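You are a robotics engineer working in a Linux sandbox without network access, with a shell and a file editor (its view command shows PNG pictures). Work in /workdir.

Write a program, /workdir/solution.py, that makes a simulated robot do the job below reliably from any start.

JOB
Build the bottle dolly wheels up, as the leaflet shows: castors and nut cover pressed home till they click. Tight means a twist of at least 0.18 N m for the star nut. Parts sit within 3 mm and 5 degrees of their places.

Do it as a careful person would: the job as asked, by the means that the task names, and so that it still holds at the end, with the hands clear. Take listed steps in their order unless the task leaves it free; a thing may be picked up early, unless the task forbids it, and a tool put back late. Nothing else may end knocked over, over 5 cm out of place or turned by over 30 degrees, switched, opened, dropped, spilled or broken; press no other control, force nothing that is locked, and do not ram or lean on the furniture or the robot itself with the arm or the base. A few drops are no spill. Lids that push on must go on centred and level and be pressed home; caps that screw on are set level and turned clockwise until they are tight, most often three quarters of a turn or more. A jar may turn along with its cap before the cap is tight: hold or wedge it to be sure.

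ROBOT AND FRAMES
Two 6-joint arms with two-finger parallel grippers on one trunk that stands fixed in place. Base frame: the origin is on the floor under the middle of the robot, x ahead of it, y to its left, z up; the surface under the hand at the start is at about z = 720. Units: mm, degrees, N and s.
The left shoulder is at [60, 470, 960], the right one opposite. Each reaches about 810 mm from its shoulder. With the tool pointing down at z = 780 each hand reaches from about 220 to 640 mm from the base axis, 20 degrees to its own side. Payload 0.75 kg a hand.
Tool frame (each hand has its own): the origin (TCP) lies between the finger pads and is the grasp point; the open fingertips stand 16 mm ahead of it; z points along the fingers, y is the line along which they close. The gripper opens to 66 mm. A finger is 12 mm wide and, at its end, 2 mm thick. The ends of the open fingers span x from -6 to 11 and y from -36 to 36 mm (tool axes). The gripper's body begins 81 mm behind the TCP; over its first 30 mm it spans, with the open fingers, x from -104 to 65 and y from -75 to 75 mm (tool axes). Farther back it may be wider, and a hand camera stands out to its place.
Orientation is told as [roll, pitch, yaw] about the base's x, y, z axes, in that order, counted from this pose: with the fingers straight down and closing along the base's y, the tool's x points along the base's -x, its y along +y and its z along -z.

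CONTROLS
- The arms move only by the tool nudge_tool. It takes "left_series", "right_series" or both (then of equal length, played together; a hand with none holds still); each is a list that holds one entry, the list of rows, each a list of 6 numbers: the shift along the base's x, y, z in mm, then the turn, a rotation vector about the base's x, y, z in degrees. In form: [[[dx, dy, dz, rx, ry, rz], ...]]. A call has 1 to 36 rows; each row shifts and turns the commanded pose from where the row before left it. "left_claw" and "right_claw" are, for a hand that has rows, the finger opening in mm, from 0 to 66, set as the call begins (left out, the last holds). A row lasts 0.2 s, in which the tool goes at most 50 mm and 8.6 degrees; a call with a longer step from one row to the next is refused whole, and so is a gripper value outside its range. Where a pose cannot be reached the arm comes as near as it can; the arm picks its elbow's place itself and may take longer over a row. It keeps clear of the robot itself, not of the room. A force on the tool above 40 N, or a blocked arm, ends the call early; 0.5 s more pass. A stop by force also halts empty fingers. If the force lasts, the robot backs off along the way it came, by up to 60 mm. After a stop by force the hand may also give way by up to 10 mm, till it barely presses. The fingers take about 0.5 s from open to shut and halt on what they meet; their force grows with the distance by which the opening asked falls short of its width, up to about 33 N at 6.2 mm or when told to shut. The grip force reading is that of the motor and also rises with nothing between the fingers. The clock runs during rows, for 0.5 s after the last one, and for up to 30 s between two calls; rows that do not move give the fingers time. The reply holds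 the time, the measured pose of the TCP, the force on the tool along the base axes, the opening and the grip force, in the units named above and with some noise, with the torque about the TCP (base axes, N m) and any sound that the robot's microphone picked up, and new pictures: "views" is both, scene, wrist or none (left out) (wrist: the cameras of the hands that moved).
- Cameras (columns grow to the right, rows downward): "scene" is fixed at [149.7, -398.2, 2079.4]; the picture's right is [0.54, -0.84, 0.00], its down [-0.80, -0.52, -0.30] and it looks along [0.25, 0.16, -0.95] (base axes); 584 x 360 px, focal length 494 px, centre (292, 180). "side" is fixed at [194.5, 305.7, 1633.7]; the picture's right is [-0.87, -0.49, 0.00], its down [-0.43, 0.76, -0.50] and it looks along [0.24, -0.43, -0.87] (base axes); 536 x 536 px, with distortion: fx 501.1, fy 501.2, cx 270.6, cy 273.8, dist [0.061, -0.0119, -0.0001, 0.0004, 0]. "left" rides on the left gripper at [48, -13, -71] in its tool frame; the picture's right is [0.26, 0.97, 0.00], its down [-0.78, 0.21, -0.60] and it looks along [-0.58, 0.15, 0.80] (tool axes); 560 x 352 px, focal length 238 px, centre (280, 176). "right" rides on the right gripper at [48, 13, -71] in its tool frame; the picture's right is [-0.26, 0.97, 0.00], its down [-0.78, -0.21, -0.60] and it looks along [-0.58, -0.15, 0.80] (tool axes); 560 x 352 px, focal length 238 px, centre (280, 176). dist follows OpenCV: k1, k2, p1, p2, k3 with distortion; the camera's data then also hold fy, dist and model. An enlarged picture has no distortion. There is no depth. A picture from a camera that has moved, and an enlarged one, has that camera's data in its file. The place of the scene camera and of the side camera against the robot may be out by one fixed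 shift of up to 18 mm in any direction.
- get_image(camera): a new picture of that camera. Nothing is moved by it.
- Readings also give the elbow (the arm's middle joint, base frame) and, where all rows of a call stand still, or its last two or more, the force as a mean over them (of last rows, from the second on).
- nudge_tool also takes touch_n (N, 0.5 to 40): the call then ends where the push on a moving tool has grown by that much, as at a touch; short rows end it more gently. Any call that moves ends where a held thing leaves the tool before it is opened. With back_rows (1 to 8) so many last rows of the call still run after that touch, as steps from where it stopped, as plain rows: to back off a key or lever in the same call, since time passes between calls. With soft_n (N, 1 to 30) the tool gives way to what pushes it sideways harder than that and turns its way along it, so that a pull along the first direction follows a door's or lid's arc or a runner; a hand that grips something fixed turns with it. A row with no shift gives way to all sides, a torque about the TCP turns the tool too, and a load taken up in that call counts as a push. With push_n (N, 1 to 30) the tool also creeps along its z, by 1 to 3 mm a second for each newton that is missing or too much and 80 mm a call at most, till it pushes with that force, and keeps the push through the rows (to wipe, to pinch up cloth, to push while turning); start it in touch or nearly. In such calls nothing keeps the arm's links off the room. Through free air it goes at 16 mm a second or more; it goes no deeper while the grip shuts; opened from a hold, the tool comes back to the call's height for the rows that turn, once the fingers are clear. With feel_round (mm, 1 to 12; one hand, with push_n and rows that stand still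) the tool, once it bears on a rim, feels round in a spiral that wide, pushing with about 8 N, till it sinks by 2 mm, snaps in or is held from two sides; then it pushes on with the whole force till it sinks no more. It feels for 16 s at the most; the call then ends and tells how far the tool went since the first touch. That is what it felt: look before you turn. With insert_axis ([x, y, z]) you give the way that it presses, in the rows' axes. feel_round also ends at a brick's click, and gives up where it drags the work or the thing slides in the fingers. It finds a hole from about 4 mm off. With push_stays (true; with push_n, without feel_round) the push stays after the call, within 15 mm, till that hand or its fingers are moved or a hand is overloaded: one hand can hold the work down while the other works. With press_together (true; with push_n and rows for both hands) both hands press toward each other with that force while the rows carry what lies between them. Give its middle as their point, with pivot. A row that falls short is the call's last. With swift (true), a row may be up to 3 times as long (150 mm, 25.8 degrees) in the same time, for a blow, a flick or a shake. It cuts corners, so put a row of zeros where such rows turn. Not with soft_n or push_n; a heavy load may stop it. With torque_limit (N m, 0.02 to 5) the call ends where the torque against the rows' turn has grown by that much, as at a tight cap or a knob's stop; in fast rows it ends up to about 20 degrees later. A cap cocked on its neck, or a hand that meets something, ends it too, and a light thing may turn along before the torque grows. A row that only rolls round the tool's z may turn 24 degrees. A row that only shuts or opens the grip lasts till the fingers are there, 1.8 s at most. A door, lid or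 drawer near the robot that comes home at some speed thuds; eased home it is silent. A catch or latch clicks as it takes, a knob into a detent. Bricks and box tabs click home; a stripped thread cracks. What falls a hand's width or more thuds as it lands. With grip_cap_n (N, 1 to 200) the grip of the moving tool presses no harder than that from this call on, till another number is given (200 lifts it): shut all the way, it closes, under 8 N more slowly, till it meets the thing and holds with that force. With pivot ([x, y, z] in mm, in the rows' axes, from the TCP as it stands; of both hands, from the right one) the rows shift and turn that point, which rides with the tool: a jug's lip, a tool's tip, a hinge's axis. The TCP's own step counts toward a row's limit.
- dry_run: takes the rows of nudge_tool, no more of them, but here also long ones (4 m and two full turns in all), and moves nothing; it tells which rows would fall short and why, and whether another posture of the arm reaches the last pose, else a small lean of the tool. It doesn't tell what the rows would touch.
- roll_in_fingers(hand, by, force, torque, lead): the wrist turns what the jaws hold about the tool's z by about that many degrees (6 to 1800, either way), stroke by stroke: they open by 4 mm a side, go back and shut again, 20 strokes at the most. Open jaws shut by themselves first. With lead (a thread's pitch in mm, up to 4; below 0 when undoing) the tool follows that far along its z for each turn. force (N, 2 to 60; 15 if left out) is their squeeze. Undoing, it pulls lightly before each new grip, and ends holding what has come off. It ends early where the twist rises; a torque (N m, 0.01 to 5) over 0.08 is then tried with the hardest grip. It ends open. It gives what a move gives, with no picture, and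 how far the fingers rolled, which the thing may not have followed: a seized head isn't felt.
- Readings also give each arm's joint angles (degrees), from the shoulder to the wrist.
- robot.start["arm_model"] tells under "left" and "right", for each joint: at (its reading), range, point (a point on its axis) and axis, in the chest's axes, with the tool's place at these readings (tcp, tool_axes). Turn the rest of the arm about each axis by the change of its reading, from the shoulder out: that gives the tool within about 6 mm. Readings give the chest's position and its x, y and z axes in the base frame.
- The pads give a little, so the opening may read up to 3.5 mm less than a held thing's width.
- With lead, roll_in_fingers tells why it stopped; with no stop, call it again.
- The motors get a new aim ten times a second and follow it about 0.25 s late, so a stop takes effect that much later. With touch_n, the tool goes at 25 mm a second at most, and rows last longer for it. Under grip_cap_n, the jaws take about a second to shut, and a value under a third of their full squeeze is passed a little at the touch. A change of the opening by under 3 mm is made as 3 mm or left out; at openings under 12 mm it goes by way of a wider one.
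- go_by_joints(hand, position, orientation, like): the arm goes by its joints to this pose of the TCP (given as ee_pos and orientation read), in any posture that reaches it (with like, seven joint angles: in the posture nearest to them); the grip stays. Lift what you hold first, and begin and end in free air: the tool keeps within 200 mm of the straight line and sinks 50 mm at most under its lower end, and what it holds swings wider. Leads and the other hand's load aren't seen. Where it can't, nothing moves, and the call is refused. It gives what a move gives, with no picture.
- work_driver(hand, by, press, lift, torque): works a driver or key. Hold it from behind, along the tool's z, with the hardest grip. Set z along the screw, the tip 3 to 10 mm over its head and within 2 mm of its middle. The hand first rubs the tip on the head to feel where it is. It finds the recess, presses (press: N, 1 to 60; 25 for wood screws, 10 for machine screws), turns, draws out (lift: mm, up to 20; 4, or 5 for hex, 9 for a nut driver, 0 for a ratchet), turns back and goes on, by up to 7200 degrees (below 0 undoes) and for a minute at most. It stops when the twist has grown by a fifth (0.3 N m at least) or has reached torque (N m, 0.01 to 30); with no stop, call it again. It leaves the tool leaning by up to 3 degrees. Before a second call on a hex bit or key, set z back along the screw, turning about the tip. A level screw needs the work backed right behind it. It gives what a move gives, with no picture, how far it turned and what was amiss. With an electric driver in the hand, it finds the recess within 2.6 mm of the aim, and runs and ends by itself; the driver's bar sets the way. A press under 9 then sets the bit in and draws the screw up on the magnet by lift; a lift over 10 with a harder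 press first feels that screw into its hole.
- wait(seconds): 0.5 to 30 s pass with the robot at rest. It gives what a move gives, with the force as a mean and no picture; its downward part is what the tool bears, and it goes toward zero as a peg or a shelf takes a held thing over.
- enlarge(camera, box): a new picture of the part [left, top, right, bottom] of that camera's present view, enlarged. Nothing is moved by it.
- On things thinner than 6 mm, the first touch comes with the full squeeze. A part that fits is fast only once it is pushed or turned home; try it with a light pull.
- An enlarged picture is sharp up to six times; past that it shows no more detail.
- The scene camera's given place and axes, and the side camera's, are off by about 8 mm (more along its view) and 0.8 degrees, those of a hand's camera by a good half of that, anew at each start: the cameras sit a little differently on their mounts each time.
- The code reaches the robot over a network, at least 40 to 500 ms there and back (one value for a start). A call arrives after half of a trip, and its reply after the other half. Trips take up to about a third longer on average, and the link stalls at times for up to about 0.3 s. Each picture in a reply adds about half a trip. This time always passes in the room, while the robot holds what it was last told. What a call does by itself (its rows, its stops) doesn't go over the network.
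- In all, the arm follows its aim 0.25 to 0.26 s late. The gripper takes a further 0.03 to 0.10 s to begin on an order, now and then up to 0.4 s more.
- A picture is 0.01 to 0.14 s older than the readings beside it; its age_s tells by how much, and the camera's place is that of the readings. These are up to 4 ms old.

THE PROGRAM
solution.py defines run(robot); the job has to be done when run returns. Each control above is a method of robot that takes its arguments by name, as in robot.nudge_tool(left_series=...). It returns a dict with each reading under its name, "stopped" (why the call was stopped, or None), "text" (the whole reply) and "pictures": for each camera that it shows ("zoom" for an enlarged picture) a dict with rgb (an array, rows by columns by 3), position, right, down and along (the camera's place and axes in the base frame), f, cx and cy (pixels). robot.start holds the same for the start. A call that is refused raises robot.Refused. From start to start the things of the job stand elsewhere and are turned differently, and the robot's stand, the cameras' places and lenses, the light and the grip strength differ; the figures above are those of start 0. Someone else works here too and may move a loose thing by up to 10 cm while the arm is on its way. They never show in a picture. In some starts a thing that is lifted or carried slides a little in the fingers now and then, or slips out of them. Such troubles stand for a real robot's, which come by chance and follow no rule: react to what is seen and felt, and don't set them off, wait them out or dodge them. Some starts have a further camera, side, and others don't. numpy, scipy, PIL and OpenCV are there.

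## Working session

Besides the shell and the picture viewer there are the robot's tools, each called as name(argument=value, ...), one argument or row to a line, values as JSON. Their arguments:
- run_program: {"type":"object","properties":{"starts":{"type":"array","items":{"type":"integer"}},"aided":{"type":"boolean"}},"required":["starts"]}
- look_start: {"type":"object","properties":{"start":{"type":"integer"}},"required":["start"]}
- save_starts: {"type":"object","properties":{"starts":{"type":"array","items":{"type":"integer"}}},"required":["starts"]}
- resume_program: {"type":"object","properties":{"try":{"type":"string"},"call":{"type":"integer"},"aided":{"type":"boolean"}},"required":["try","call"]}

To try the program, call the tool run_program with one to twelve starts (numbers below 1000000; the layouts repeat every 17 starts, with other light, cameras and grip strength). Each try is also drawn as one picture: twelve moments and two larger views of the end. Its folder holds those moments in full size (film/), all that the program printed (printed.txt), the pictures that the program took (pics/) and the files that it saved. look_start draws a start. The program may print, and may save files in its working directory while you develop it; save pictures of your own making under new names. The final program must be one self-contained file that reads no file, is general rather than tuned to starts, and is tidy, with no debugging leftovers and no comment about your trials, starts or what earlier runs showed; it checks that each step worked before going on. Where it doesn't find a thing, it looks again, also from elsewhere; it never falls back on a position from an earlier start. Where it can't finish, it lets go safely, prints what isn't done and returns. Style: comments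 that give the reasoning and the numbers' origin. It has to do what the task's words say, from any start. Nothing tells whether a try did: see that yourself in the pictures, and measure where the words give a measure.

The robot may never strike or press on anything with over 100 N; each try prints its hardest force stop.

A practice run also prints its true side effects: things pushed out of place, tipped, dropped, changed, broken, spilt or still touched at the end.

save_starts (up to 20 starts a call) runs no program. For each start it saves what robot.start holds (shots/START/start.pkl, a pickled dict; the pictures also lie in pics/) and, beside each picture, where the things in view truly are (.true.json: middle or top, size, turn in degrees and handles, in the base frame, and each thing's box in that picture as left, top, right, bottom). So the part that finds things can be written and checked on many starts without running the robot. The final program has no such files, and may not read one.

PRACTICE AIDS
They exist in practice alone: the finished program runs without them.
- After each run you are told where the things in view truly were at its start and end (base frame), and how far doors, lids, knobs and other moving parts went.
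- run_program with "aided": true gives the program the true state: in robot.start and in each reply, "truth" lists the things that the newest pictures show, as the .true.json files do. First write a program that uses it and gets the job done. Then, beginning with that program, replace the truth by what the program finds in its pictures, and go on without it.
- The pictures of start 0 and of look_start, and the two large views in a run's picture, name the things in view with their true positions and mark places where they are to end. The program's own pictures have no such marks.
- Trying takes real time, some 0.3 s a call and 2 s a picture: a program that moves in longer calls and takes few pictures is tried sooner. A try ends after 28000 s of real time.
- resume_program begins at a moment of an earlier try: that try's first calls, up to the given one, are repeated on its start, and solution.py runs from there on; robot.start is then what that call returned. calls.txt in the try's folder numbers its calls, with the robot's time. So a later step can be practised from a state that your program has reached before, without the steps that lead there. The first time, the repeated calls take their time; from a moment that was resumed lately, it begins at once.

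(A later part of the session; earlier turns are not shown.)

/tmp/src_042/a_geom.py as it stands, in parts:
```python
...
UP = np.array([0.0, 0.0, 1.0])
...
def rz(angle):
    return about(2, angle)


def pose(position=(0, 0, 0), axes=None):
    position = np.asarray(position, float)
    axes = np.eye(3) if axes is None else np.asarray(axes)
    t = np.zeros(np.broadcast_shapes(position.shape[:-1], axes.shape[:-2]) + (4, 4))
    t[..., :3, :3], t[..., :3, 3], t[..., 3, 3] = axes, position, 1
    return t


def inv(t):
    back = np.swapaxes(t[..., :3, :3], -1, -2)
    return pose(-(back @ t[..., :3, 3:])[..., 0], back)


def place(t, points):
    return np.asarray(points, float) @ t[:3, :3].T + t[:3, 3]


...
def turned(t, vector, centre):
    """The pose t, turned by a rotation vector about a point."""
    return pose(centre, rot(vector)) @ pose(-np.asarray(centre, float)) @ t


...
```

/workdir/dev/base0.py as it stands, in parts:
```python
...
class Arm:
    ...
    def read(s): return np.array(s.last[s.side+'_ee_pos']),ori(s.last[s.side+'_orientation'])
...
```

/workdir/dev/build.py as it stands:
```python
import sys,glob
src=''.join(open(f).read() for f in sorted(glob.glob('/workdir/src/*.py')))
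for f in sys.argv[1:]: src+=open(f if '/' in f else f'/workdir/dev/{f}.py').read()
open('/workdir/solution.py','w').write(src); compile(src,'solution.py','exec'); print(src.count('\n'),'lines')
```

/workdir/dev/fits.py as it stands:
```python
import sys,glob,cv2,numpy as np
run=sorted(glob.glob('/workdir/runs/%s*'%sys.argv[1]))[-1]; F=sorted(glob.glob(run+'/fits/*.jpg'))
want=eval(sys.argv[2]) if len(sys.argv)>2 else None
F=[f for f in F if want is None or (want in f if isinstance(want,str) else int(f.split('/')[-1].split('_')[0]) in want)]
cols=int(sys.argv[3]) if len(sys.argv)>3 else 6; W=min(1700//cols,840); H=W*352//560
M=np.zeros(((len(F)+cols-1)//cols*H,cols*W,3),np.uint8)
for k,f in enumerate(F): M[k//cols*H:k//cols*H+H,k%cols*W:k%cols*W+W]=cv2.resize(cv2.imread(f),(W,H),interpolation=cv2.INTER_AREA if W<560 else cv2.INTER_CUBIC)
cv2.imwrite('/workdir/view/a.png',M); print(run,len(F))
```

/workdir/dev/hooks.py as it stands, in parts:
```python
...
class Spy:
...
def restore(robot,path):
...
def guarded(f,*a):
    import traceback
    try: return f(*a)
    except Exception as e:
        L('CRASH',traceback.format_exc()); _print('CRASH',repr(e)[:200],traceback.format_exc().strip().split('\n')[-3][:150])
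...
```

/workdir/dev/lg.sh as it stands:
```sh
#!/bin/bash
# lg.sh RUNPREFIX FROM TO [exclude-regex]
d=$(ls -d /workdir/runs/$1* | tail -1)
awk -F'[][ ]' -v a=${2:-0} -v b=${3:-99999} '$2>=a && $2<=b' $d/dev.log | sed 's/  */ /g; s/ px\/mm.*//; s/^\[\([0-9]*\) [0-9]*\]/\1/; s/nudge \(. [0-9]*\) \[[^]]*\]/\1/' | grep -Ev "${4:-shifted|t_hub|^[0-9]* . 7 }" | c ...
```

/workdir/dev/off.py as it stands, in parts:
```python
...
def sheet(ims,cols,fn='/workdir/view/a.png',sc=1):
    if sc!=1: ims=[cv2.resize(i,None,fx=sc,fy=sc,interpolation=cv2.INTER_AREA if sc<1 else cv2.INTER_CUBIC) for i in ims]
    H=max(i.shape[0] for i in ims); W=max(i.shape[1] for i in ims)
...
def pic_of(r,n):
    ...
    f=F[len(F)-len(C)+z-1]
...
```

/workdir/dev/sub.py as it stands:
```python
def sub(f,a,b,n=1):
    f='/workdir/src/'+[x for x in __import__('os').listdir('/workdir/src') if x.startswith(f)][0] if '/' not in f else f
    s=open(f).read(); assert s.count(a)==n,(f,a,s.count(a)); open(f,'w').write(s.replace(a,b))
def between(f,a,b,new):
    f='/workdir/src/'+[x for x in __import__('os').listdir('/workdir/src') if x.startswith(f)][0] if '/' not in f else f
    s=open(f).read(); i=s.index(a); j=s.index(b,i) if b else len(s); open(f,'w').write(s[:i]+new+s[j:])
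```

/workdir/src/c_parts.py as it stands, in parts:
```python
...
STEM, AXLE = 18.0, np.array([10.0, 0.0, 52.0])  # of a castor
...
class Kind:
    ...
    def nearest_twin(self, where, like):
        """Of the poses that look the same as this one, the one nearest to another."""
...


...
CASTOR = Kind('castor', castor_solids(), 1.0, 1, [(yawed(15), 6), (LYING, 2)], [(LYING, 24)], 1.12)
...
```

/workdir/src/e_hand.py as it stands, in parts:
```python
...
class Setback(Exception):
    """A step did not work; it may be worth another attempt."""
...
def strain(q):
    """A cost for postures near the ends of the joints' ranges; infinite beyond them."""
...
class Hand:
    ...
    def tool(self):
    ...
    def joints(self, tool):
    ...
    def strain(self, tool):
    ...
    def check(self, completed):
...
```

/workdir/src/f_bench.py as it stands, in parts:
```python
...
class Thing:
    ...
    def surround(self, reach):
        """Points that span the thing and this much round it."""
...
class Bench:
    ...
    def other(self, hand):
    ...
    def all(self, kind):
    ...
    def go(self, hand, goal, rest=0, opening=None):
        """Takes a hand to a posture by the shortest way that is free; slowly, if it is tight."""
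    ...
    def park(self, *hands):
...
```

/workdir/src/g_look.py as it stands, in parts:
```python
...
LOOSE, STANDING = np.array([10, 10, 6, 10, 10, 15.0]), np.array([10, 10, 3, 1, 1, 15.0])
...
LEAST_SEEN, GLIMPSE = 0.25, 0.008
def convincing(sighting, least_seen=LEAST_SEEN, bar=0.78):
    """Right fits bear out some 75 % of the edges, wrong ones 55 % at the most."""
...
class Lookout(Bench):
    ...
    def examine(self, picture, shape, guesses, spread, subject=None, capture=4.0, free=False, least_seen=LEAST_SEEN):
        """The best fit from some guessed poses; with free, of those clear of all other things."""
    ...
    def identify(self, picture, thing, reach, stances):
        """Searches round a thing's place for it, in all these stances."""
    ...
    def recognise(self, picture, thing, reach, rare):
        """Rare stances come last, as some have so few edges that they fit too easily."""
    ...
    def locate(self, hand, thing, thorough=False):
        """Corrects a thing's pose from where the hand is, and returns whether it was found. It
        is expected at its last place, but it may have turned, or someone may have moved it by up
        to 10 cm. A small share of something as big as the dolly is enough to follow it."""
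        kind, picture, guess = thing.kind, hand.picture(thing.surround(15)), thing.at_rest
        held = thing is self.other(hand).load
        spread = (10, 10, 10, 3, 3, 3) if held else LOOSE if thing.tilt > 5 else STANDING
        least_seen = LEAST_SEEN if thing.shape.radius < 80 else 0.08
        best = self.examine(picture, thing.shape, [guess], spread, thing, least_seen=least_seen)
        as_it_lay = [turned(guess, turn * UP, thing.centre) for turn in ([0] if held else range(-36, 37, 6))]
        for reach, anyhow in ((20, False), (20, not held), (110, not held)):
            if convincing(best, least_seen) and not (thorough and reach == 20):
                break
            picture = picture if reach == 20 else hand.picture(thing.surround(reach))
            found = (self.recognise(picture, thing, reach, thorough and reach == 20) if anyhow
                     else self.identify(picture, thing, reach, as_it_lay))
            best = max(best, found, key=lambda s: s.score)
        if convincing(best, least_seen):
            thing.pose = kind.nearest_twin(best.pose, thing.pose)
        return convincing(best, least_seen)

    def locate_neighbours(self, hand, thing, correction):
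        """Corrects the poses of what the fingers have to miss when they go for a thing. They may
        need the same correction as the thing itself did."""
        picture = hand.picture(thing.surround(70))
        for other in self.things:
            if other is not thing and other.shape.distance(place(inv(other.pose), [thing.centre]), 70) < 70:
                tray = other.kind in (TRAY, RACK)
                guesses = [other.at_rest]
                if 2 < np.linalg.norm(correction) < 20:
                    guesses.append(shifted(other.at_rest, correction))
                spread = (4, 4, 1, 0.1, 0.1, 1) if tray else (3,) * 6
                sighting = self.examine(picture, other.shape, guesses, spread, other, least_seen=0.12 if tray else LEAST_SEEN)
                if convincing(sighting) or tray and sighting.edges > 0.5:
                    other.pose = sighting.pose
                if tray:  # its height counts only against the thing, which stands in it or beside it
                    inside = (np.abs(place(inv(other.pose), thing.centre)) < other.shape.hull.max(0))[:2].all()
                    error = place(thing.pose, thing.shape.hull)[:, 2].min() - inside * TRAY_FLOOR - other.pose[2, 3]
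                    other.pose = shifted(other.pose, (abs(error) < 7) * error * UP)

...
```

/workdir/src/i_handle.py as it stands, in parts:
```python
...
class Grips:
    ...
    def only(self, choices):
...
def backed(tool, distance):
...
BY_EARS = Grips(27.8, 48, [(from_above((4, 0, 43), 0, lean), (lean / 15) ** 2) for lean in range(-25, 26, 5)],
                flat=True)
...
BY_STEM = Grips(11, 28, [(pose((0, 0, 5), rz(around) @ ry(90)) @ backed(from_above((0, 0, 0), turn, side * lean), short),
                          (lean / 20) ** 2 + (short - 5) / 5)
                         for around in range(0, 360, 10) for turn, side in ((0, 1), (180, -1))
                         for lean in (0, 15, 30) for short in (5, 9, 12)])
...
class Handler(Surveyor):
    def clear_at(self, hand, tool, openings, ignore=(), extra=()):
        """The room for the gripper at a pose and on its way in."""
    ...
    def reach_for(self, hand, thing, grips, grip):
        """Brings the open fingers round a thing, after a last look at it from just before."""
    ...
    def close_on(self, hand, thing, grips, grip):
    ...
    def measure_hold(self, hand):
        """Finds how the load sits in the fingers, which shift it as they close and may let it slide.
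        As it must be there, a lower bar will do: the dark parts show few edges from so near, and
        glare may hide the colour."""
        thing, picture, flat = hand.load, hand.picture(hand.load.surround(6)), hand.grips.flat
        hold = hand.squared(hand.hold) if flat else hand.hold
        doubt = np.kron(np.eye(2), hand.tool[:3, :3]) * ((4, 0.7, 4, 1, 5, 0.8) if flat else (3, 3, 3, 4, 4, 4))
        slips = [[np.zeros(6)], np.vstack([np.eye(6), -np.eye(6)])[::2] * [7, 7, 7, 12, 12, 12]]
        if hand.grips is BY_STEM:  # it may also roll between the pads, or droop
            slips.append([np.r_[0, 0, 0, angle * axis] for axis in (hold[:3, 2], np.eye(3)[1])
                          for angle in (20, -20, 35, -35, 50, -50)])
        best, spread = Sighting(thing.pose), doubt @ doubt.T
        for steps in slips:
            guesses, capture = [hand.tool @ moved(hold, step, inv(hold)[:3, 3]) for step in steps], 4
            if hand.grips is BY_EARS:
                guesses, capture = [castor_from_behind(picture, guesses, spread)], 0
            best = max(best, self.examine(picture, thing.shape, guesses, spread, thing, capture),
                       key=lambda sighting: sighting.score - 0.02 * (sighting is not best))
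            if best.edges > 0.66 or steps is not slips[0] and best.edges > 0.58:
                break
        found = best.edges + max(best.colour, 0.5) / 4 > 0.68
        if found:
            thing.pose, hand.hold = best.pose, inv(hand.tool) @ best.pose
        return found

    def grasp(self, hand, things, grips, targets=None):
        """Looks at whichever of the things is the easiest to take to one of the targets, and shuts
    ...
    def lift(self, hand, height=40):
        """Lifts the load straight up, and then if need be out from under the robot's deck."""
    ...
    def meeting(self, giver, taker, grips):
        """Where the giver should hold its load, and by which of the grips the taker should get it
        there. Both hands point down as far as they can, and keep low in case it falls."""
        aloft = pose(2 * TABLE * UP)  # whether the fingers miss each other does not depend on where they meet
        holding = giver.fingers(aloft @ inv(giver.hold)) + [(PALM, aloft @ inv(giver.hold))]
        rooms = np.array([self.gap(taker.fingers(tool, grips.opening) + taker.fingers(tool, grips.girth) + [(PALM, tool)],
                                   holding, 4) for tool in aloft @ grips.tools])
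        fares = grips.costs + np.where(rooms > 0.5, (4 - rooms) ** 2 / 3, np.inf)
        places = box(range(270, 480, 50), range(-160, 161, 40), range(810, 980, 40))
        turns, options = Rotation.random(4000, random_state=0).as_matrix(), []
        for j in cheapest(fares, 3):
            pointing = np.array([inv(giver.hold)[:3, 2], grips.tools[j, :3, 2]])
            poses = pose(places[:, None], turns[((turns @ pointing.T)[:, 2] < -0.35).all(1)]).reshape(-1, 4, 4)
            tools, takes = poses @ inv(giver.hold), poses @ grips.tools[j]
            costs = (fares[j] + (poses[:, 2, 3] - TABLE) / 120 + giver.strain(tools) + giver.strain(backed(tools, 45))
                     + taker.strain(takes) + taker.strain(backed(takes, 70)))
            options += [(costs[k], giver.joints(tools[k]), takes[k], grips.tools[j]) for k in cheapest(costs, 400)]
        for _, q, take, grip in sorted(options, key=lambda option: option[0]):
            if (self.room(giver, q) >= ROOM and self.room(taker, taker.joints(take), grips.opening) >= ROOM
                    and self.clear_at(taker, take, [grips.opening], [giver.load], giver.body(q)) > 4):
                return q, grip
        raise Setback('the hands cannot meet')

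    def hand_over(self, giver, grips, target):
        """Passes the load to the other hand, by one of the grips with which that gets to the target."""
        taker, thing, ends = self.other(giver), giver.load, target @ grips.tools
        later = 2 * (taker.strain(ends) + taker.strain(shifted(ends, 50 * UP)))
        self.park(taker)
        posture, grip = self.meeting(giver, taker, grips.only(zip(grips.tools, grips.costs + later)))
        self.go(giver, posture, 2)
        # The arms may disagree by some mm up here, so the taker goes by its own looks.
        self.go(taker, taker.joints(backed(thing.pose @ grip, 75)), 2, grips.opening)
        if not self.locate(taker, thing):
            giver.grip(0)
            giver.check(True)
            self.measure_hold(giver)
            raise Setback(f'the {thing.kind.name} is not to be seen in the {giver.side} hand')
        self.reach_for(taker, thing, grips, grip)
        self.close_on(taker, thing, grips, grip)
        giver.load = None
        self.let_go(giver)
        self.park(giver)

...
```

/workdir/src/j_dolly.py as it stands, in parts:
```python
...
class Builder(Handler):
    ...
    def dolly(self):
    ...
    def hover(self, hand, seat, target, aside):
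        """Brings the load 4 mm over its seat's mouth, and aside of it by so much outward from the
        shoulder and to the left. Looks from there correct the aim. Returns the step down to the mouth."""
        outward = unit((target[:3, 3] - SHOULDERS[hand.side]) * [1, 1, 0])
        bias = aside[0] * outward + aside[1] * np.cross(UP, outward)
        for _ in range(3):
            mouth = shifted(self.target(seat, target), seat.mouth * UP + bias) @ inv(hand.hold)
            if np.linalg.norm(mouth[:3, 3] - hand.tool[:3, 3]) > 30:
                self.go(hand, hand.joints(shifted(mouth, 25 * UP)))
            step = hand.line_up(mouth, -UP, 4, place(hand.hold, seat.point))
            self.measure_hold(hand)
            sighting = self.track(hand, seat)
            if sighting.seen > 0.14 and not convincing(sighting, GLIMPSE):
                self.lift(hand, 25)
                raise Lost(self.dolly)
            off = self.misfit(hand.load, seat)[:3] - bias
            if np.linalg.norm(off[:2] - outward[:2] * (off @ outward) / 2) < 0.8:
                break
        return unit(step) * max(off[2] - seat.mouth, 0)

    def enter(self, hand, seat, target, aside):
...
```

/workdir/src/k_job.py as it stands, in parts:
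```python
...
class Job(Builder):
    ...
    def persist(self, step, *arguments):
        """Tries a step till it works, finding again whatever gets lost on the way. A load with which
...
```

```bash
cd /workdir && W=150 dev/lg.sh 049_start90 101 126 'TEXT' | head -50; grep -h "fit#.*castor" runs/049_start90/dev.log | head -8; ls runs/049_start90; W=150 dev/lg.sh 048_start89 146 225 'TEXT|shifted' | head -120
```

```text
101 fit#54 arm e0.61 w0.51 c0.99 s0.92 [401.3 183.2 735.1] yaw -74.0 tilt 2.6
101 STEP g arm 5 [(n 10s cpu 2s
101 CHECKPOINT g arm 5 [(n 101
101 > grasp right
102 r 18 {'right_claw': 66.0} -> [586.9, -303.5, 823.0] F [-4.7, -1.0, 0.8] M [-0.03, 0.04, 0.06] w 65.5 
103 fit#55 castor e0.63 w0.62 c0.93 s1.00 [ 593.4 -292. 736.3] yaw -85.0 tilt 89.7
104 fit#56 tray e0.79 w0.71 c0.89 s0.32 [ 392.8 -307. 731.6] yaw -8.7 tilt 0.0
104 fit#57 castor e0.76 w0.73 c0.78 s0.62 [ 512. -293.7 764. ] yaw -8.0 tilt 0.2
105 r 17 {'right_claw': 28.0} -> [559.2, -291.9, 799.6] F [0.4, -0.2, 1.9] M [-0.01, 0.08, -0.07] w 27.6 
106 fit#58 castor e0.67 w0.61 c0.87 s0.86 [ 593.3 -291.9 735.9] yaw -85.2 tilt 90.5
107 r 8 -> [561.1, -285.0, 766.9] F [-1.3, -0.5, 0.5] M [0.0, 0.08, 0.05] w 27.6 
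108 r 8 -> [561.4, -283.5, 768.7] F [0.2, 0.0, 0.7] M [-0.05, 0.06, 0.02] w 27.6 
108 lined up [ -2.47 2.49 -21.79 0.11 0.07 0.09] step [ -1.7 3.29 -21.72]
109 r 4 -> [559.3, -281.0, 747.3] F [0.6, 0.6, 0.6] M [-0.02, 0.05, 0.0] w 27.6 
109 shifted [ -2.1 2.45 -21.45 -0.02 -0.1 -0.24]
110 r 1 {'right_claw': 0.0} -> [559.1, -280.8, 746.4] F [-1.7, -0.2, 2.4] M [-0.04, 0.0, -0.04] w 9.3 
111 r 8 -> [555.6, -282.4, 782.1] F [3.8, 1.4, -3.9] M [0.07, -0.02, 0.0] w 9.5 
112 fit#59 castor e0.00 w0.00 c0.00 s0.00 [ 8.5 0. 36. ] yaw 0.0 tilt 0.0
112 fit#60 castor e0.00 w0.00 c0.00 s0.00 [ 8.5 0. 36. ] yaw 0.0 tilt 0.0
112 fit#61 castor e0.00 w0.00 c0.00 s0.00 [ 8.5 0. 36. ] yaw 0.0 tilt 0.0
112 > hand_over right
113 r 17 -> [264.3, 76.4, 813.5] F [-1.8, -4.0, 1.5] M [-0.03, 0.02, 0.06] w 9.5 
114 l 16 {'left_claw': 48.0} -> [336.5, 152.1, 859.3] F [-4.8, 2.5, 1.5] M [0.09, -0.05, 0.05] w 48.1 
115 fit#62 castor e0.65 w0.63 c0.93 s1.00 [297.1 101.8 818.8] yaw -23.4 tilt 62.8
116 l 3 {'left_claw': 48.0} -> [329.6, 144.9, 853.2] F [1.5, -0.1, 1.5] M [-0.08, 0.05, -0.04] w 48.1 
117 fit#63 castor e0.65 w0.63 c0.94 s1.00 [297.4 102.1 818.9] yaw -23.5 tilt 62.7
118 l 8 -> [323.9, 140.4, 849.8] F [2.0, -0.6, 1.2] M [0.07, 0.04, -0.05] w 48.1 
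119 l 8 -> [322.4, 141.7, 846.2] F [1.9, -0.6, 0.9] M [0.04, 0.04, -0.02] w 48.1 
120 l 8 -> [323.5, 140.0, 846.8] F [2.1, -1.3, 1.3] M [0.04, 0.04, -0.07] w 48.1 
120 lined up [-33.14 -28.54 -22.18 -0.36 0.5 -0.11] step [-32.45 -29.08 -22.49]
121 l 8 -> [290.9, 110.8, 824.5] F [1.3, -0.3, 1.9] M [0.02, 0.06, -0.09] w 48.1 
121 shifted [-33.22 -28.77 -22.25 -0.23 -0.12 -0.04]
122 l 1 {'left_claw': 0.0} -> [290.5, 110.8, 823.8] F [2.7, -0.8, 1.4] M [-0.07, 0.06, -0.06] w 27.2 
122 > let_go right
123 r 2 -> [264.4, 77.4, 811.7] F [1.8, 2.1, -2.1] M [0.15, 0.15, 0.06] w 9.3 
124 r 1 {'right_claw': 25.3} -> [264.1, 76.9, 811.0] F [0.4, 0.9, -1.0] M [0.03, 0.01, -0.01] w 25.5 
125 r 6 -> [277.9, 40.7, 828.6] F [3.5, 3.2, -1.8] M [-0.03, 0.02, -0.13] w 25.5 
126 r 21 -> [258.2, -637.8, 1058.9] F [2.0, -2.3, 1.1] M [-0.02, -0.07, 0.05] w 25.5 
[39 62] fit#17 castor e0.75 w0.73 c0.78 s0.92 [ 513.6 -296.5  762.1] yaw -8.3 tilt 1.2 px/mm 2.0
[40 62] fit#18 castor e0.70 w0.69 c0.63 s1.00 [ 594.4 -289.5  743.1] yaw -84.9 tilt 90.1 px/mm 2.0
[41 62] fit#19 castor e0.43 w0.40 c0.70 s0.30 [ 510.1 -294.9  740.4] yaw -4.1 tilt 73.0 px/mm 2.0
[41 62] fit#20 castor e0.46 w0.42 c0.73 s0.25 [ 512.7 -295.5  740.4] yaw 5.0 tilt 74.8 px/mm 2.0
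[41 62] fit#21 castor e0.47 w0.43 c0.73 s0.25 [ 512.3 -297.1  740.4] yaw 4.4 tilt 77.8 px/mm 2.0
[41 62] fit#22 castor e0.37 w0.33 c0.71 s0.36 [ 511.  -293.1  740.4] yaw -5.0 tilt 65.1 px/mm 2.0
[42 62] fit#23 castor e0.35 w0.29 c0.59 s1.00 [ 541.1 -203.8  748.9] yaw 20.4 tilt 56.9 px/mm 2.0
[43 62] fit#24 castor e0.29 w0.11 c0.60 s1.00 [ 464.3 -193.2  747. ] yaw 38.8 tilt 111.4 px/mm 2.0
calls.txt
cams.pkl
ck_101.pkl
ck_160.pkl
ck_27.pkl
ck_50.pkl
ck_69.pkl
ck_95.pkl
dev.log
film
film.png
fits
pics
printed.txt
solution.py
146 r 12 {'right_claw': 66.0} -> [501.9, -536.5, 827.1] F [-4.1, 0.6, 1.3] M [-0.01, 0.05, 0.09] w 65.9 
147 fit#49 castor e0.43 w0.29 c0.79 s1.00 [ 525.2 -522.5 741.8] yaw -167.8 tilt 104.9
147 fit#50 castor e0.71 w0.70 c0.98 s1.00 [ 520.5 -523.8 739.4] yaw -165.7 tilt 94.3
148 fit#51 tray e0.48 w0.47 c0.99 s0.15 [ 392.5 -356. 735.6] yaw 1.2 tilt 0.1
149 r 10 {'right_claw': 28.0} -> [549.5, -518.7, 797.0] F [-5.8, 0.9, 0.7] M [-0.01, -0.04, 0.04] w 27.7 
150 fit#52 castor e0.70 w0.65 c0.88 s0.84 [ 520.5 -523.7 738.7] yaw -175.9 tilt 94.7
151 r 8 -> [552.3, -513.2, 768.0] F [0.9, -0.8, 1.0] M [-0.04, 0.1, 0.02] w 27.7 
151 lined up [ -1.41 4.44 -24.69 -0.06 0.32 0.16] step [ -0.32 4.6 -24.67]
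152 r 5 -> [552.2, -509.4, 743.3] F [1.3, -0.4, 2.6] M [-0.03, 0.08, -0.04] w 27.7 
153 r 1 {'right_claw': 0.0} -> [552.0, -509.0, 742.8] F [-0.2, -0.9, 3.8] M [-0.04, 0.11, -0.01] w 9.4 
154 r 8 -> [551.0, -508.6, 780.0] F [5.3, -1.5, -3.3] M [0.03, -0.12, 0.01] w 9.4 
155 fit#53 castor e0.00 w0.00 c0.00 s0.00 [ 8.5 0. 36. ] yaw 0.0 tilt 0.0
155 fit#54 castor e0.00 w0.00 c0.00 s0.00 [ 8.5 0. 36. ] yaw 0.0 tilt 0.0
155 fit#55 castor e0.00 w0.00 c0.00 s0.00 [ 8.5 0. 36. ] yaw 0.0 tilt 0.0
155 > hand_over right
156 r 31 -> [356.3, 3.6, 816.6] F [-0.3, 0.2, 1.7] M [-0.08, 0.08, -0.06] w 9.4 
157 l 29 {'left_claw': 48.0} -> [425.0, 77.6, 880.8] F [-5.9, 3.3, 1.7] M [0.06, 0.0, 0.05] w 47.9 
158 fit#56 castor e0.28 w0.08 c0.73 s1.00 [387.8 22.6 830.1] yaw 179.7 tilt 58.6
158 fit#57 castor e0.37 w0.11 c0.79 s1.00 [388.2 21.2 826.8] yaw 172.9 tilt 64.6
158 fit#58 castor e0.37 w0.11 c0.79 s1.00 [388.2 21.2 826.8] yaw 172.9 tilt 64.6
159 fit#59 castor e0.62 w0.60 c0.80 s1.00 [390.3 20.2 821.4] yaw 179.4 tilt 65.8
159 fit#60 castor e0.71 w0.70 c0.78 s1.00 [388.7 20.4 821.8] yaw 171.7 tilt 68.6
160 l 4 {'left_claw': 48.0} -> [439.9, 65.1, 846.3] F [-2.6, 1.0, 1.8] M [0.08, -0.06, 0.0] w 47.9 
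161 fit#61 castor e0.64 w0.63 c0.91 s1.00 [390.8 22.3 821.8] yaw 168.2 tilt 69.6
162 l 8 -> [445.8, 71.0, 859.7] F [2.1, -0.8, 0.0] M [0.1, 0.02, -0.04] w 47.9 
163 l 8 -> [443.3, 74.3, 854.6] F [1.4, -1.6, 0.7] M [0.11, 0.0, 0.03] w 47.9 
164 l 8 -> [442.8, 74.6, 853.5] F [3.0, 0.0, 0.2] M [0.11, 0.05, -0.03] w 47.9 
165 l 8 -> [447.4, 81.5, 854.3] F [-5.6, 2.9, 0.7] M [0.05, -0.06, 0.04] w 47.9 
166 l 8 -> [454.1, 87.0, 864.4] F [-2.8, 0.8, 0.9] M [0.05, -0.03, -0.04] w 47.9 
167 l 8 -> [456.6, 89.2, 865.4] F [3.8, -2.3, 0.2] M [-0.02, 0.06, 0.0] w 47.9 
168 l 8 -> [457.7, 90.5, 865.6] F [1.5, -0.9, 0.1] M [-0.05, 0.07, -0.05] w 47.9 
169 l 8 -> [459.0, 92.6, 866.3] F [-9.3, 3.8, 2.0] M [-0.03, -0.02, -0.02] w 47.9 
169 lined up [-62.47 -59.62 -40.92 0.05 0.07 -0.74] step [-69.6 -55.34 -33.1 ]
170 l 13 -> [388.9, 40.1, 822.5] F [8.2, -4.6, -3.6] M [0.11, 0.07, -0.07] w 47.9 
171 l 8 -> [424.1, 65.5, 850.5] F [-7.1, 3.3, 2.1] M [-0.08, -0.02, 0.05] w 47.9 
171 SETBACK the fingers did not get round the castor
171 > hand_over right
172 l 28 -> [547.7, 188.2, 932.0] F [-2.2, 0.2, 1.7] M [-0.1, -0.07, 0.01] w 47.9 
173 r 6 -> [310.0, 80.8, 818.0] F [-2.4, -6.4, 1.7] M [-0.02, -0.03, -0.09] w 9.4 
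174 l 8 {'left_claw': 48.0} -> [381.2, 147.3, 850.4] F [5.7, -2.9, -3.7] M [0.09, 0.06, -0.05] w 47.9 
175 fit#62 castor e0.23 w0.11 c0.67 s0.99 [352. 112.7 832. ] yaw -154.7 tilt 64.4
175 fit#63 castor e0.24 w0.07 c0.72 s1.00 [343.5 96. 826.3] yaw -114.3 tilt 66.9
175 fit#64 castor e0.24 w0.07 c0.72 s1.00 [343.5 96. 826.3] yaw -114.3 tilt 66.9
176 fit#65 castor e0.60 w0.29 c0.52 s0.37 [258.4 0.5 829.9] yaw -154.9 tilt 68.8
176 fit#66 castor e0.67 w0.33 c0.52 s0.41 [258.2 0.3 828.1] yaw 178.7 tilt 81.0
176 fit#67 castor e0.73 w0.40 c0.55 s0.43 [257.6 -0.1 826.3] yaw 124.9 tilt 91.6
177 l 13 {'left_claw': 48.0} -> [342.5, 78.9, 815.3] F [7.4, 22.4, 5.1] M [0.44, -0.03, -0.81] w 49.0 
178 fit#68 castor e0.08 w0.06 c0.53 s1.00 [251.8 -10.4 825.2] yaw 117.7 tilt 92.6
178 fit#69 castor e0.16 w0.10 c0.62 s1.00 [265.9 -36. 830.5] yaw -168.0 tilt 67.4
178 fit#70 castor e0.16 w0.10 c0.62 s1.00 [265.9 -36. 830.5] yaw -168.0 tilt 67.4
179 fit#71 castor e0.42 w0.33 c0.65 s1.00 [244.9 -76. 831.4] yaw 50.5 tilt 103.3
179 fit#72 castor e0.44 w0.34 c0.65 s1.00 [240.5 -81.6 832.4] yaw 53.5 tilt 106.1
179 fit#73 castor e0.45 w0.36 c0.65 s1.00 [238.4 -84.3 833.1] yaw 56.4 tilt 106.2
179 fit#74 castor e0.45 w0.36 c0.66 s1.00 [237.1 -86.2 833.6] yaw 54.5 tilt 105.8
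179 SETBACK lost track of the castor
179 > find_again castor
179 > search castor
180 l 29 -> [224.1, 607.9, 1054.7] F [2.1, 1.9, 1.8] M [-0.01, -0.06, -0.04] w 47.9 
181 r 29 -> [262.2, -636.6, 1059.6] F [2.8, -0.7, 0.7] M [-0.05, -0.01, -0.1] w 9.4 
183 l 1 -> [249.4, 629.4, 1054.2] F [-2.5, -0.7, -2.0] M [-0.09, 0.06, -0.07] w 47.9 
184 r 21 -> [299.6, -48.7, 1014.2] F [-4.0, -5.8, -2.3] M [-0.01, -0.06, 0.06] w 9.4 
186 fit#75 castor e0.38 w0.35 c0.90 s0.96 [206.8 -54.5 754.9] yaw 4.7 tilt 11.9
186 fit#76 castor e0.37 w0.36 c0.83 s0.67 [188.7 -60.7 761.9] yaw -178.5 tilt 75.6
187 fit#77 castor e0.35 w0.32 c0.91 s0.96 [203.5 26. 751.3] yaw -22.4 tilt 7.2
187 fit#78 castor e0.34 w0.31 c0.92 s0.50 [187. 31.4 766.3] yaw -32.0 tilt 112.1
188 fit#79 castor e0.40 w0.34 c0.84 s0.96 [200.6 -58. 752.9] yaw 12.4 tilt 6.2
188 fit#80 castor e0.31 w0.28 c0.89 s0.66 [189.4 -57.4 763.6] yaw -162.0 tilt 73.8
189 fit#81 castor e0.35 w0.29 c0.91 s0.96 [201.8 26.6 754. ] yaw -21.9 tilt 2.7
189 fit#82 castor e0.35 w0.29 c0.91 s0.96 [202.1 26.5 754.8] yaw -21.9 tilt 2.7
190 fit#83 castor e0.43 w0.40 c0.90 s0.96 [206.3 -57. 756.6] yaw 13.5 tilt 9.6
190 fit#84 castor e0.43 w0.42 c0.90 s0.96 [207.1 -56.9 755.3] yaw 13.9 tilt 15.1
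190 fit#85 castor e0.44 w0.42 c0.90 s0.96 [207. -56.9 754.9] yaw 14.0 tilt 15.1
190 fit#86 castor e0.43 w0.42 c0.90 s0.96 [207. -56.9 754.9] yaw 14.0 tilt 15.1
190 fit#87 castor e0.36 w0.36 c0.89 s0.68 [189.9 -60.6 763. ] yaw -174.1 tilt 71.4
191 r 19 -> [262.4, -636.5, 1060.1] F [2.4, -0.9, 1.1] M [0.1, 0.0, -0.02] w 9.4 
194 fit#88 castor e0.26 w0.20 c0.58 s0.85 [ 500.1 -244.6 749. ] yaw 146.7 tilt 68.6
194 fit#89 castor e0.31 w0.25 c0.55 s1.00 [ 498.3 -236.9 770.9] yaw 160.8 tilt 70.0
197 fit#90 castor e0.28 w0.07 c0.35 s1.00 [699.9 -60.7 762. ] yaw -180.0 tilt 14.5
197 fit#91 castor e0.25 w0.07 c0.31 s1.00 [713.9 -62.4 759.9] yaw -133.5 tilt 70.3
198 fit#92 castor e0.33 w0.30 c0.47 s1.00 [ 627.6 -104.1 749.5] yaw 70.7 tilt 111.0
198 fit#93 castor e0.31 w0.30 c0.48 s1.00 [615.6 -99.2 771.5] yaw 70.5 tilt 114.1
199 fit#94 castor e0.31 w0.30 c0.47 s1.00 [ 626.7 -103.9 749.5] yaw 72.0 tilt 112.5
199 fit#95 castor e0.33 w0.31 c0.46 s1.00 [615.8 -99.5 771.5] yaw 74.9 tilt 113.1
200 fit#96 castor e0.35 w0.30 c0.47 s1.00 [624.1 -98.8 749. ] yaw 141.6 tilt 60.4
200 fit#97 castor e0.31 w0.29 c0.49 s1.00 [615.5 -98.8 771.5] yaw 69.7 tilt 114.6
201 fit#98 castor e0.29 w0.07 c0.34 s1.00 [700.1 -60.9 762. ] yaw -178.9 tilt 15.1
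201 fit#99 castor e0.31 w0.05 c0.31 s1.00 [720. -56.5 759.9] yaw -170.3 tilt 71.0
203 fit#100 castor e0.27 w0.18 c0.79 s0.74 [ 540.9 -222.4 749.5] yaw 11.4 tilt 118.6
203 fit#101 castor e0.72 w0.71 c0.93 s1.00 [ 540.5 -221.3 767.7] yaw 116.5 tilt 93.0
203 > hand_over right
204 r 29 -> [356.1, 5.4, 817.7] F [-1.2, -4.6, 1.5] M [-0.08, 0.03, -0.07] w 9.4 
205 l 28 {'left_claw': 48.0} -> [419.2, 76.4, 885.3] F [-6.0, 3.0, 0.8] M [0.06, -0.03, 0.09] w 47.9 
206 fit#102 castor e0.29 w0.09 c0.78 s1.00 [389.1 21.4 831.6] yaw -179.7 tilt 59.6
206 fit#103 castor e0.40 w0.20 c0.79 s0.84 [392.8 23.1 825.9] yaw -173.5 tilt 53.0
206 fit#104 castor e0.40 w0.20 c0.79 s0.84 [392.8 23.1 825.9] yaw -173.5 tilt 53.0
207 fit#105 castor e0.54 w0.42 c0.73 s1.00 [390.9 20.9 824.4] yaw -177.5 tilt 57.3
207 fit#106 castor e0.68 w0.66 c0.81 s1.00 [389.9 23.1 825.1] yaw 173.5 tilt 68.0
207 fit#107 castor e0.68 w0.67 c0.82 s1.00 [389.8 23.1 825. ] yaw 173.9 tilt 67.8
208 l 5 {'left_claw': 48.0} -> [435.6, 62.0, 859.0] F [-9.2, 4.8, 1.2] M [0.0, -0.12, 0.07] w 47.9 
209 fit#108 castor e0.69 w0.68 c0.89 s1.00 [391.8 24.3 825.4] yaw 173.9 tilt 68.3
210 l 8 -> [442.3, 68.2, 872.7] F [-2.3, 1.8, 0.9] M [0.09, 0.04, -0.07] w 47.9 
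211 l 8 -> [442.3, 70.5, 867.5] F [3.0, -1.5, 0.5] M [-0.01, 0.06, 0.0] w 47.9 
212 l 8 -> [443.1, 74.2, 862.8] F [1.9, -2.0, 0.8] M [0.06, 0.02, 0.04] w 47.9 
213 l 8 -> [443.7, 76.1, 858.1] F [6.0, -4.0, -0.1] M [0.02, 0.11, 0.0] w 47.9 
214 l 8 -> [449.5, 82.1, 866.3] F [-7.7, 3.7, 1.8] M [-0.01, -0.11, 0.03] w 47.9 
215 l 8 -> [454.4, 88.8, 873.2] F [-9.1, 4.4, 1.7] M [0.01, -0.1, 0.01] w 47.9 
216 l 8 -> [458.8, 91.3, 881.0] F [0.4, -0.4, 1.8] M [0.04, 0.01, -0.06] w 47.9 
217 l 8 -> [459.3, 93.4, 875.8] F [4.8, -2.2, 0.1] M [-0.02, 0.09, 0.0] w 47.9 
217 lined up [-62.13 -58.47 -46.73 -0.05 0.96 -0.99] step [-71.66 -53.12 -35.48]
218 l 14 -> [385.7, 42.3, 833.9] F [5.1, -4.0, -2.0] M [0.06, 0.01, -0.04] w 47.9 
219 l 4 -> [396.9, 34.9, 837.2] F [-8.7, 4.7, 2.0] M [0.02, -0.13, 0.02] w 47.9 
220 l 8 -> [432.7, 63.0, 856.2] F [-6.2, 3.9, 2.0] M [-0.08, -0.01, 0.04] w 47.9 
220 SETBACK the fingers did not get round the castor
220 > withdraw right
220 > put_down right
221 r 11 -> [300.5, -304.1, 787.2] F [0.2, 1.2, 1.0] M [-0.07, 0.02, -0.05] w 9.4 
222 r 8 -> [302.3, -304.5, 765.7] F [-1.4, -0.9, 10.1] M [-0.1, -0.04, -0.03] w 9.4 
222 lined up [ -0.77 0.34 -10.58 0. -0.3 0.07] step [ -0.38 -0.24 -10.58]
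223 r 5 -> [304.2, -303.3, 764.0] F [-4.9, -4.6, 31.5] M [0.04, -0.2, -0.02] w 9.4 
223 > let_go right
```

```bash
cd /workdir && cat > /tmp/v.py <<'EOF'
exec(open('/workdir/dev/off.py').read())
ims=[pic_of('048_start89',n).rgb for n in (155,158,175,176,206)]+[pic_of('049_start90',112).rgb]
sheet(ims,3)
EOF
python3 /tmp/v.py
```

```text
Traceback (most recent call last):
  File "/tmp/v.py", line 2, in <module>
    ims=[pic_of('048_start89',n).rgb for n in (155,158,175,176,206)]+[pic_of('049_start90',112).rgb]
         ~~~~~~^^^^^^^^^^^^^^^^^
  File "<string>", line 26, in pic_of
IndexError: list index out of range
```

View /workdir/view/a.png

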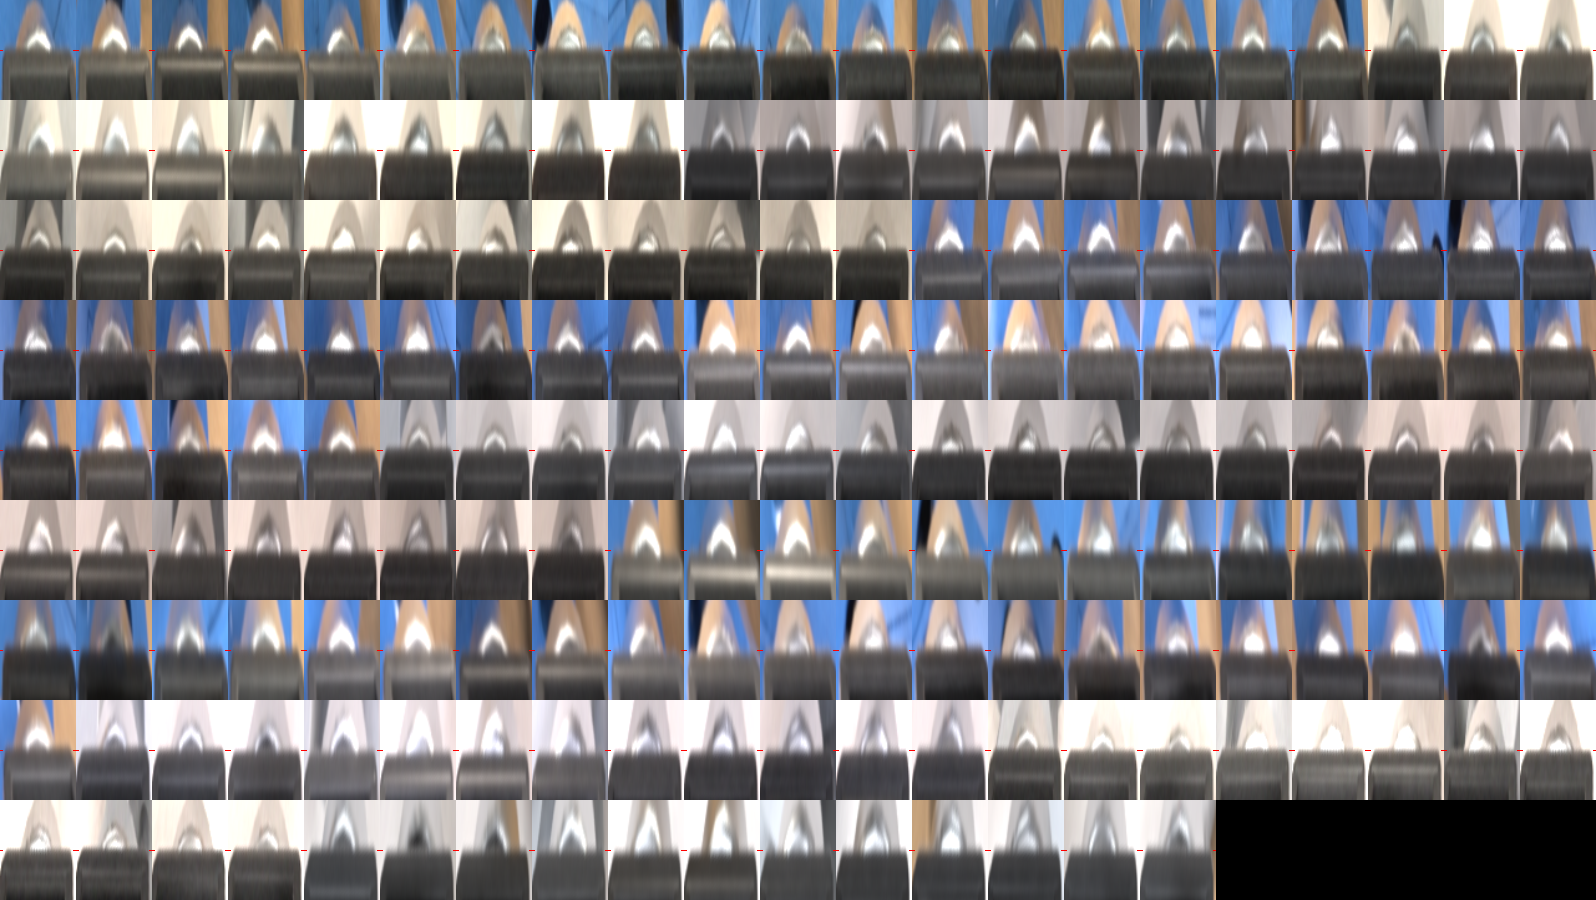

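```bash
cd /workdir && python3 dev/fits.py 048_start89 '[52,53,56,60,62,67,102,108,61]' 3
```

```text
/workdir/runs/048_start89 9
```

View /workdir/view/a.png

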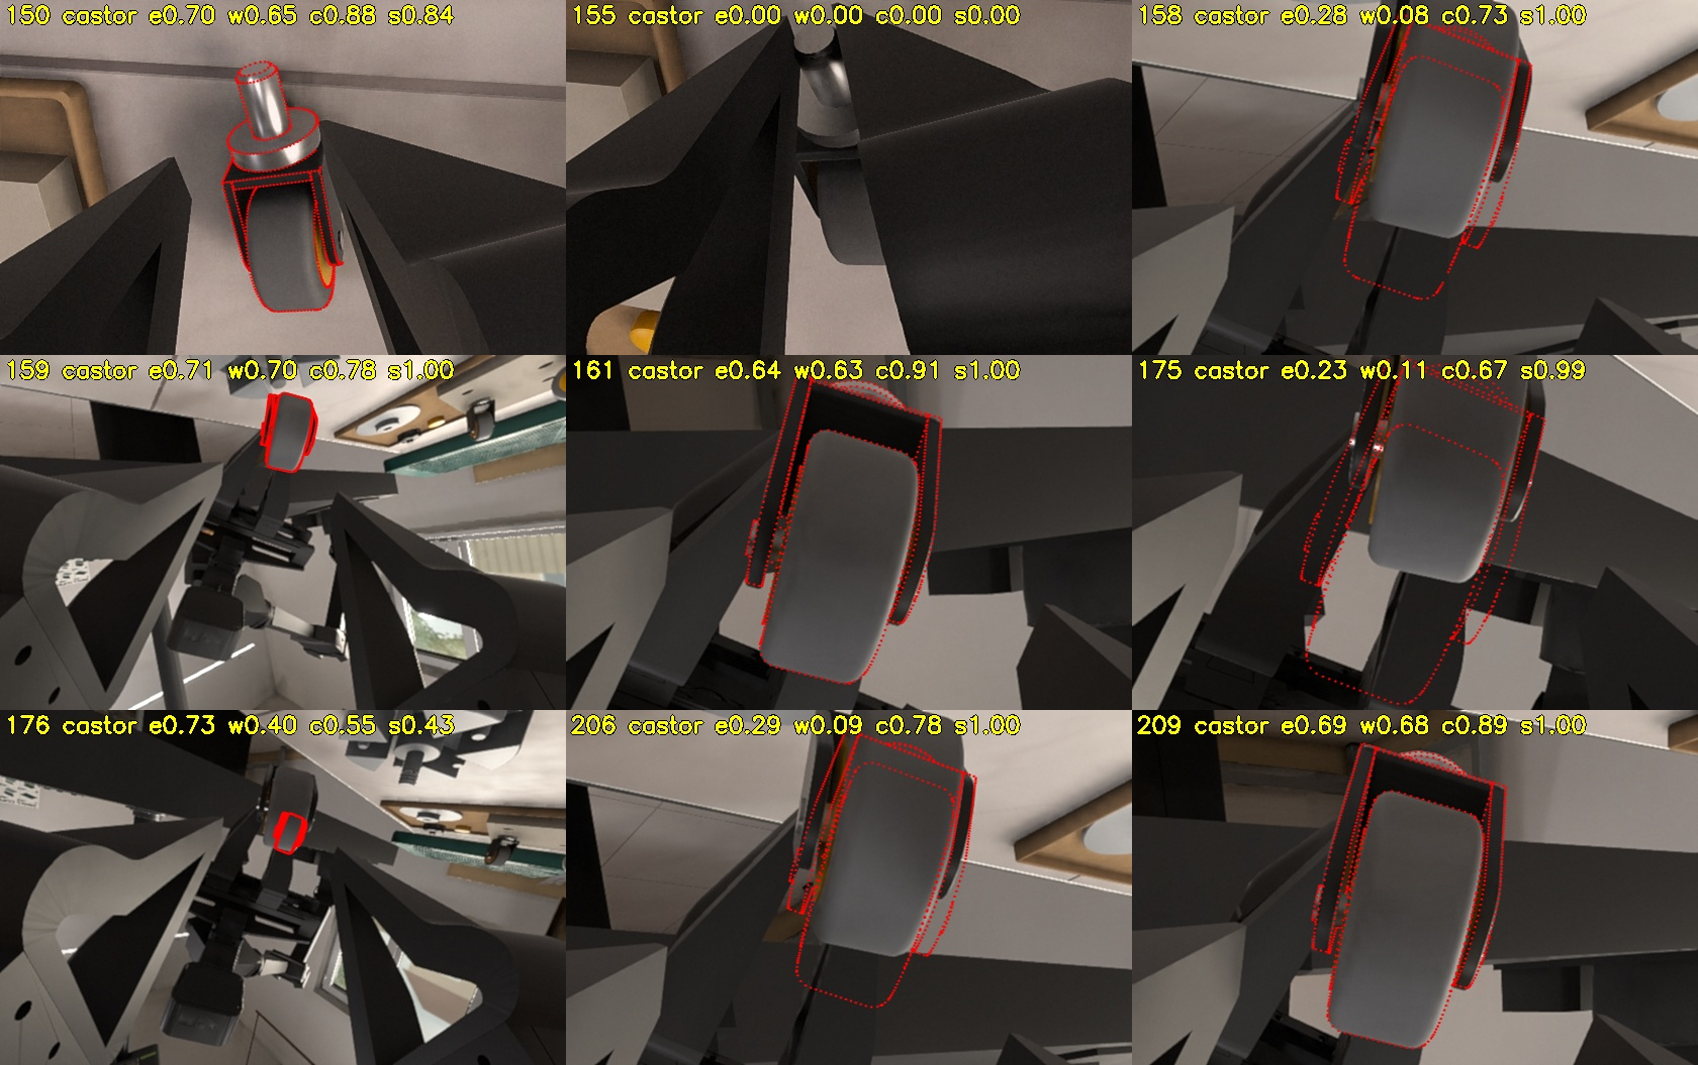

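```bash
cd /workdir && cat > /tmp/e.py <<'EOF'
exec(open('/workdir/dev/sub.py').read())
between('g','''        kind, picture, guess = thing.kind, hand.picture(thing.surround(15)), thing.at_rest''','''    def locate_neighbours''','''        if thing is self.other(hand).load:
            return self.locate_held(hand, thing)
        kind, picture, guess = thing.kind, hand.picture(thing.surround(15)), thing.at_rest
        spread = LOOSE if thing.tilt > 5 else STANDING
        least_seen = LEAST_SEEN if thing.shape.radius < 80 else 0.08
        best = self.examine(picture, thing.shape, [guess], spread, thing, least_seen=least_seen)
        as_it_lay = [turned(guess, turn * UP, thing.centre) for turn in range(-36, 37, 6)]
        for reach, anyhow in ((20, False), (20, True), (110, True)):
            if convincing(best, least_seen) and not (thorough and reach == 20):
                break
            picture = picture if reach == 20 else hand.picture(thing.surround(reach))
            found = (self.recognise(picture, thing, reach, thorough and reach == 20) if anyhow
                     else self.identify(picture, thing, reach, as_it_lay))
            best = max(best, found, key=lambda s: s.score)
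        if convincing(best, least_seen):
            thing.pose = kind.nearest_twin(best.pose, thing.pose)
        return convincing(best, least_seen)

    def locate_held(self, hand, castor):
        """Finds a castor that the other hand holds by its stem. It may have drooped and rolled
        between the pads, and their own camera sees next to nothing of it."""
        holder, stem = self.other(hand), place(castor.pose, STEM / 3 * UP)
        picture = hand.picture(np.vstack([castor.surround(15) + side * 25 * UP for side in (1, -1)]))
        for droops, rolls in ((range(-20, 21, 10), (0,)), (range(-45, 46, 15), range(-50, 51, 25))):
            guesses = [turned(castor.pose @ pose(axes=rz(roll)), droop * holder.tool[:3, 1], stem)
                       for droop in droops for roll in rolls]
            sighting = self.examine(picture, castor.shape, guesses, (7, 7, 7, 5, 5, 5), castor, 6)
            if convincing(sighting):
                castor.pose, holder.hold = sighting.pose, inv(holder.tool) @ sighting.pose
                return True
        return False

''')
between('i','''        self.park(taker)
        posture, grip''','''        self.reach_for(taker, thing, grips, grip)
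        self.close_on(taker''','''        for _ in range(3):
            self.park(taker)
            posture, grip = self.meeting(giver, taker, grips.only(zip(grips.tools, grips.costs + later)))
            self.go(giver, posture, 2)
            # The arms may disagree by some mm up here, so the taker goes by its own looks.
            self.go(taker, taker.joints(backed(thing.pose @ grip, 75)), 2, grips.opening)
            if not self.locate(taker, thing):
                giver.grip(0)
                giver.check(True)
                raise Setback(f'the {thing.kind.name} is not to be seen in the {giver.side} hand')
            take = thing.pose @ grip  # it may hang so that the hands have to meet otherwise
            if (max(taker.strain(take), taker.strain(backed(take, 75))) < 1.2
                    and self.clear_at(taker, take, [grips.opening], [thing]) > 0):
                break
''')
sub('i','''        if hand.grips is BY_STEM:  # it may also roll between the pads, or droop
            slips.append([np.r_[0, 0, 0, angle * axis] for axis in (hold[:3, 2], np.eye(3)[1])
                          for angle in (20, -20, 35, -35, 50, -50)])
''','')
sub('i','''        for steps in slips:
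            guesses''','''        for steps in slips:
            guesses''')
sub('i',"taker.strain(backed(takes, 70))","taker.strain(backed(takes, 80))")
EOF
python3 /tmp/e.py && python3 dev/build.py hooks && cat > dev/x_res.py <<'EOF'

def _res(robot):
    b=restore(robot,'/workdir/runs/048_start89/ck_145.pkl')
    r,l=b.right,b.left; hub=b.dolly.pose[:3,3]
    def c():
        if not l.load:
            if not r.load:
                b.park(l); b.grasp(r,[x for x in b.all(CASTOR) if x.tilt>45],BY_STEM); b.lift(r)
            b.hand_over(r,BY_EARS,pose(hub+[0,137,10],rz(110)))
        b.measure_hold(l)
    b.persist(c)
def run(robot): guarded(_res,Spy(robot))
EOF
python3 dev/build.py hooks x_res; head -c 600 runs/048_start89/calls.txt; sed -n '143,148p' runs/048_start89/calls.txt | cut -c1-120
```

```text
2545 lines
2557 lines
1 4.7 s nudge_tool
2 7.6 s nudge_tool
3 7.8 s enlarge
4 8.3 s enlarge
5 9.2 s enlarge
6 14.2 s nudge_tool
7 14.4 s enlarge
8 22.8 s nudge_tool
9 23.7 s nudge_tool
10 23.9 s enlarge
11 29.4 s nudge_tool
12 29.6 s enlarge
13 35.6 s nudge_tool
14 35.7 s enlarge
15 39.2 s nudge_tool
16 39.4 s enlarge
17 43.1 s nudge_tool
18 43.3 s enlarge
19 45.4 s nudge_tool
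20 45.5 s enlarge
21 47.5 s nudge_tool
22 47.7 s enlarge
23 52.5 s nudge_tool
24 52.7 s enlarge
25 57.5 s nudge_tool
26 57.7 s enlarge
27 58.0 s enlarge
28 58.8 s enlarge
29 59.1 s enlarge
30 59.8 s enlarge
31 60.4 s enlarge
32 60.9 s enlarge143 227.1 s nudge_tool
144 229.0 s nudge_tool
145 231.9 s nudge_tool
146 235.6 s nudge_tool
147 235.8 s enlarge
148 236.5 s enlarge
```

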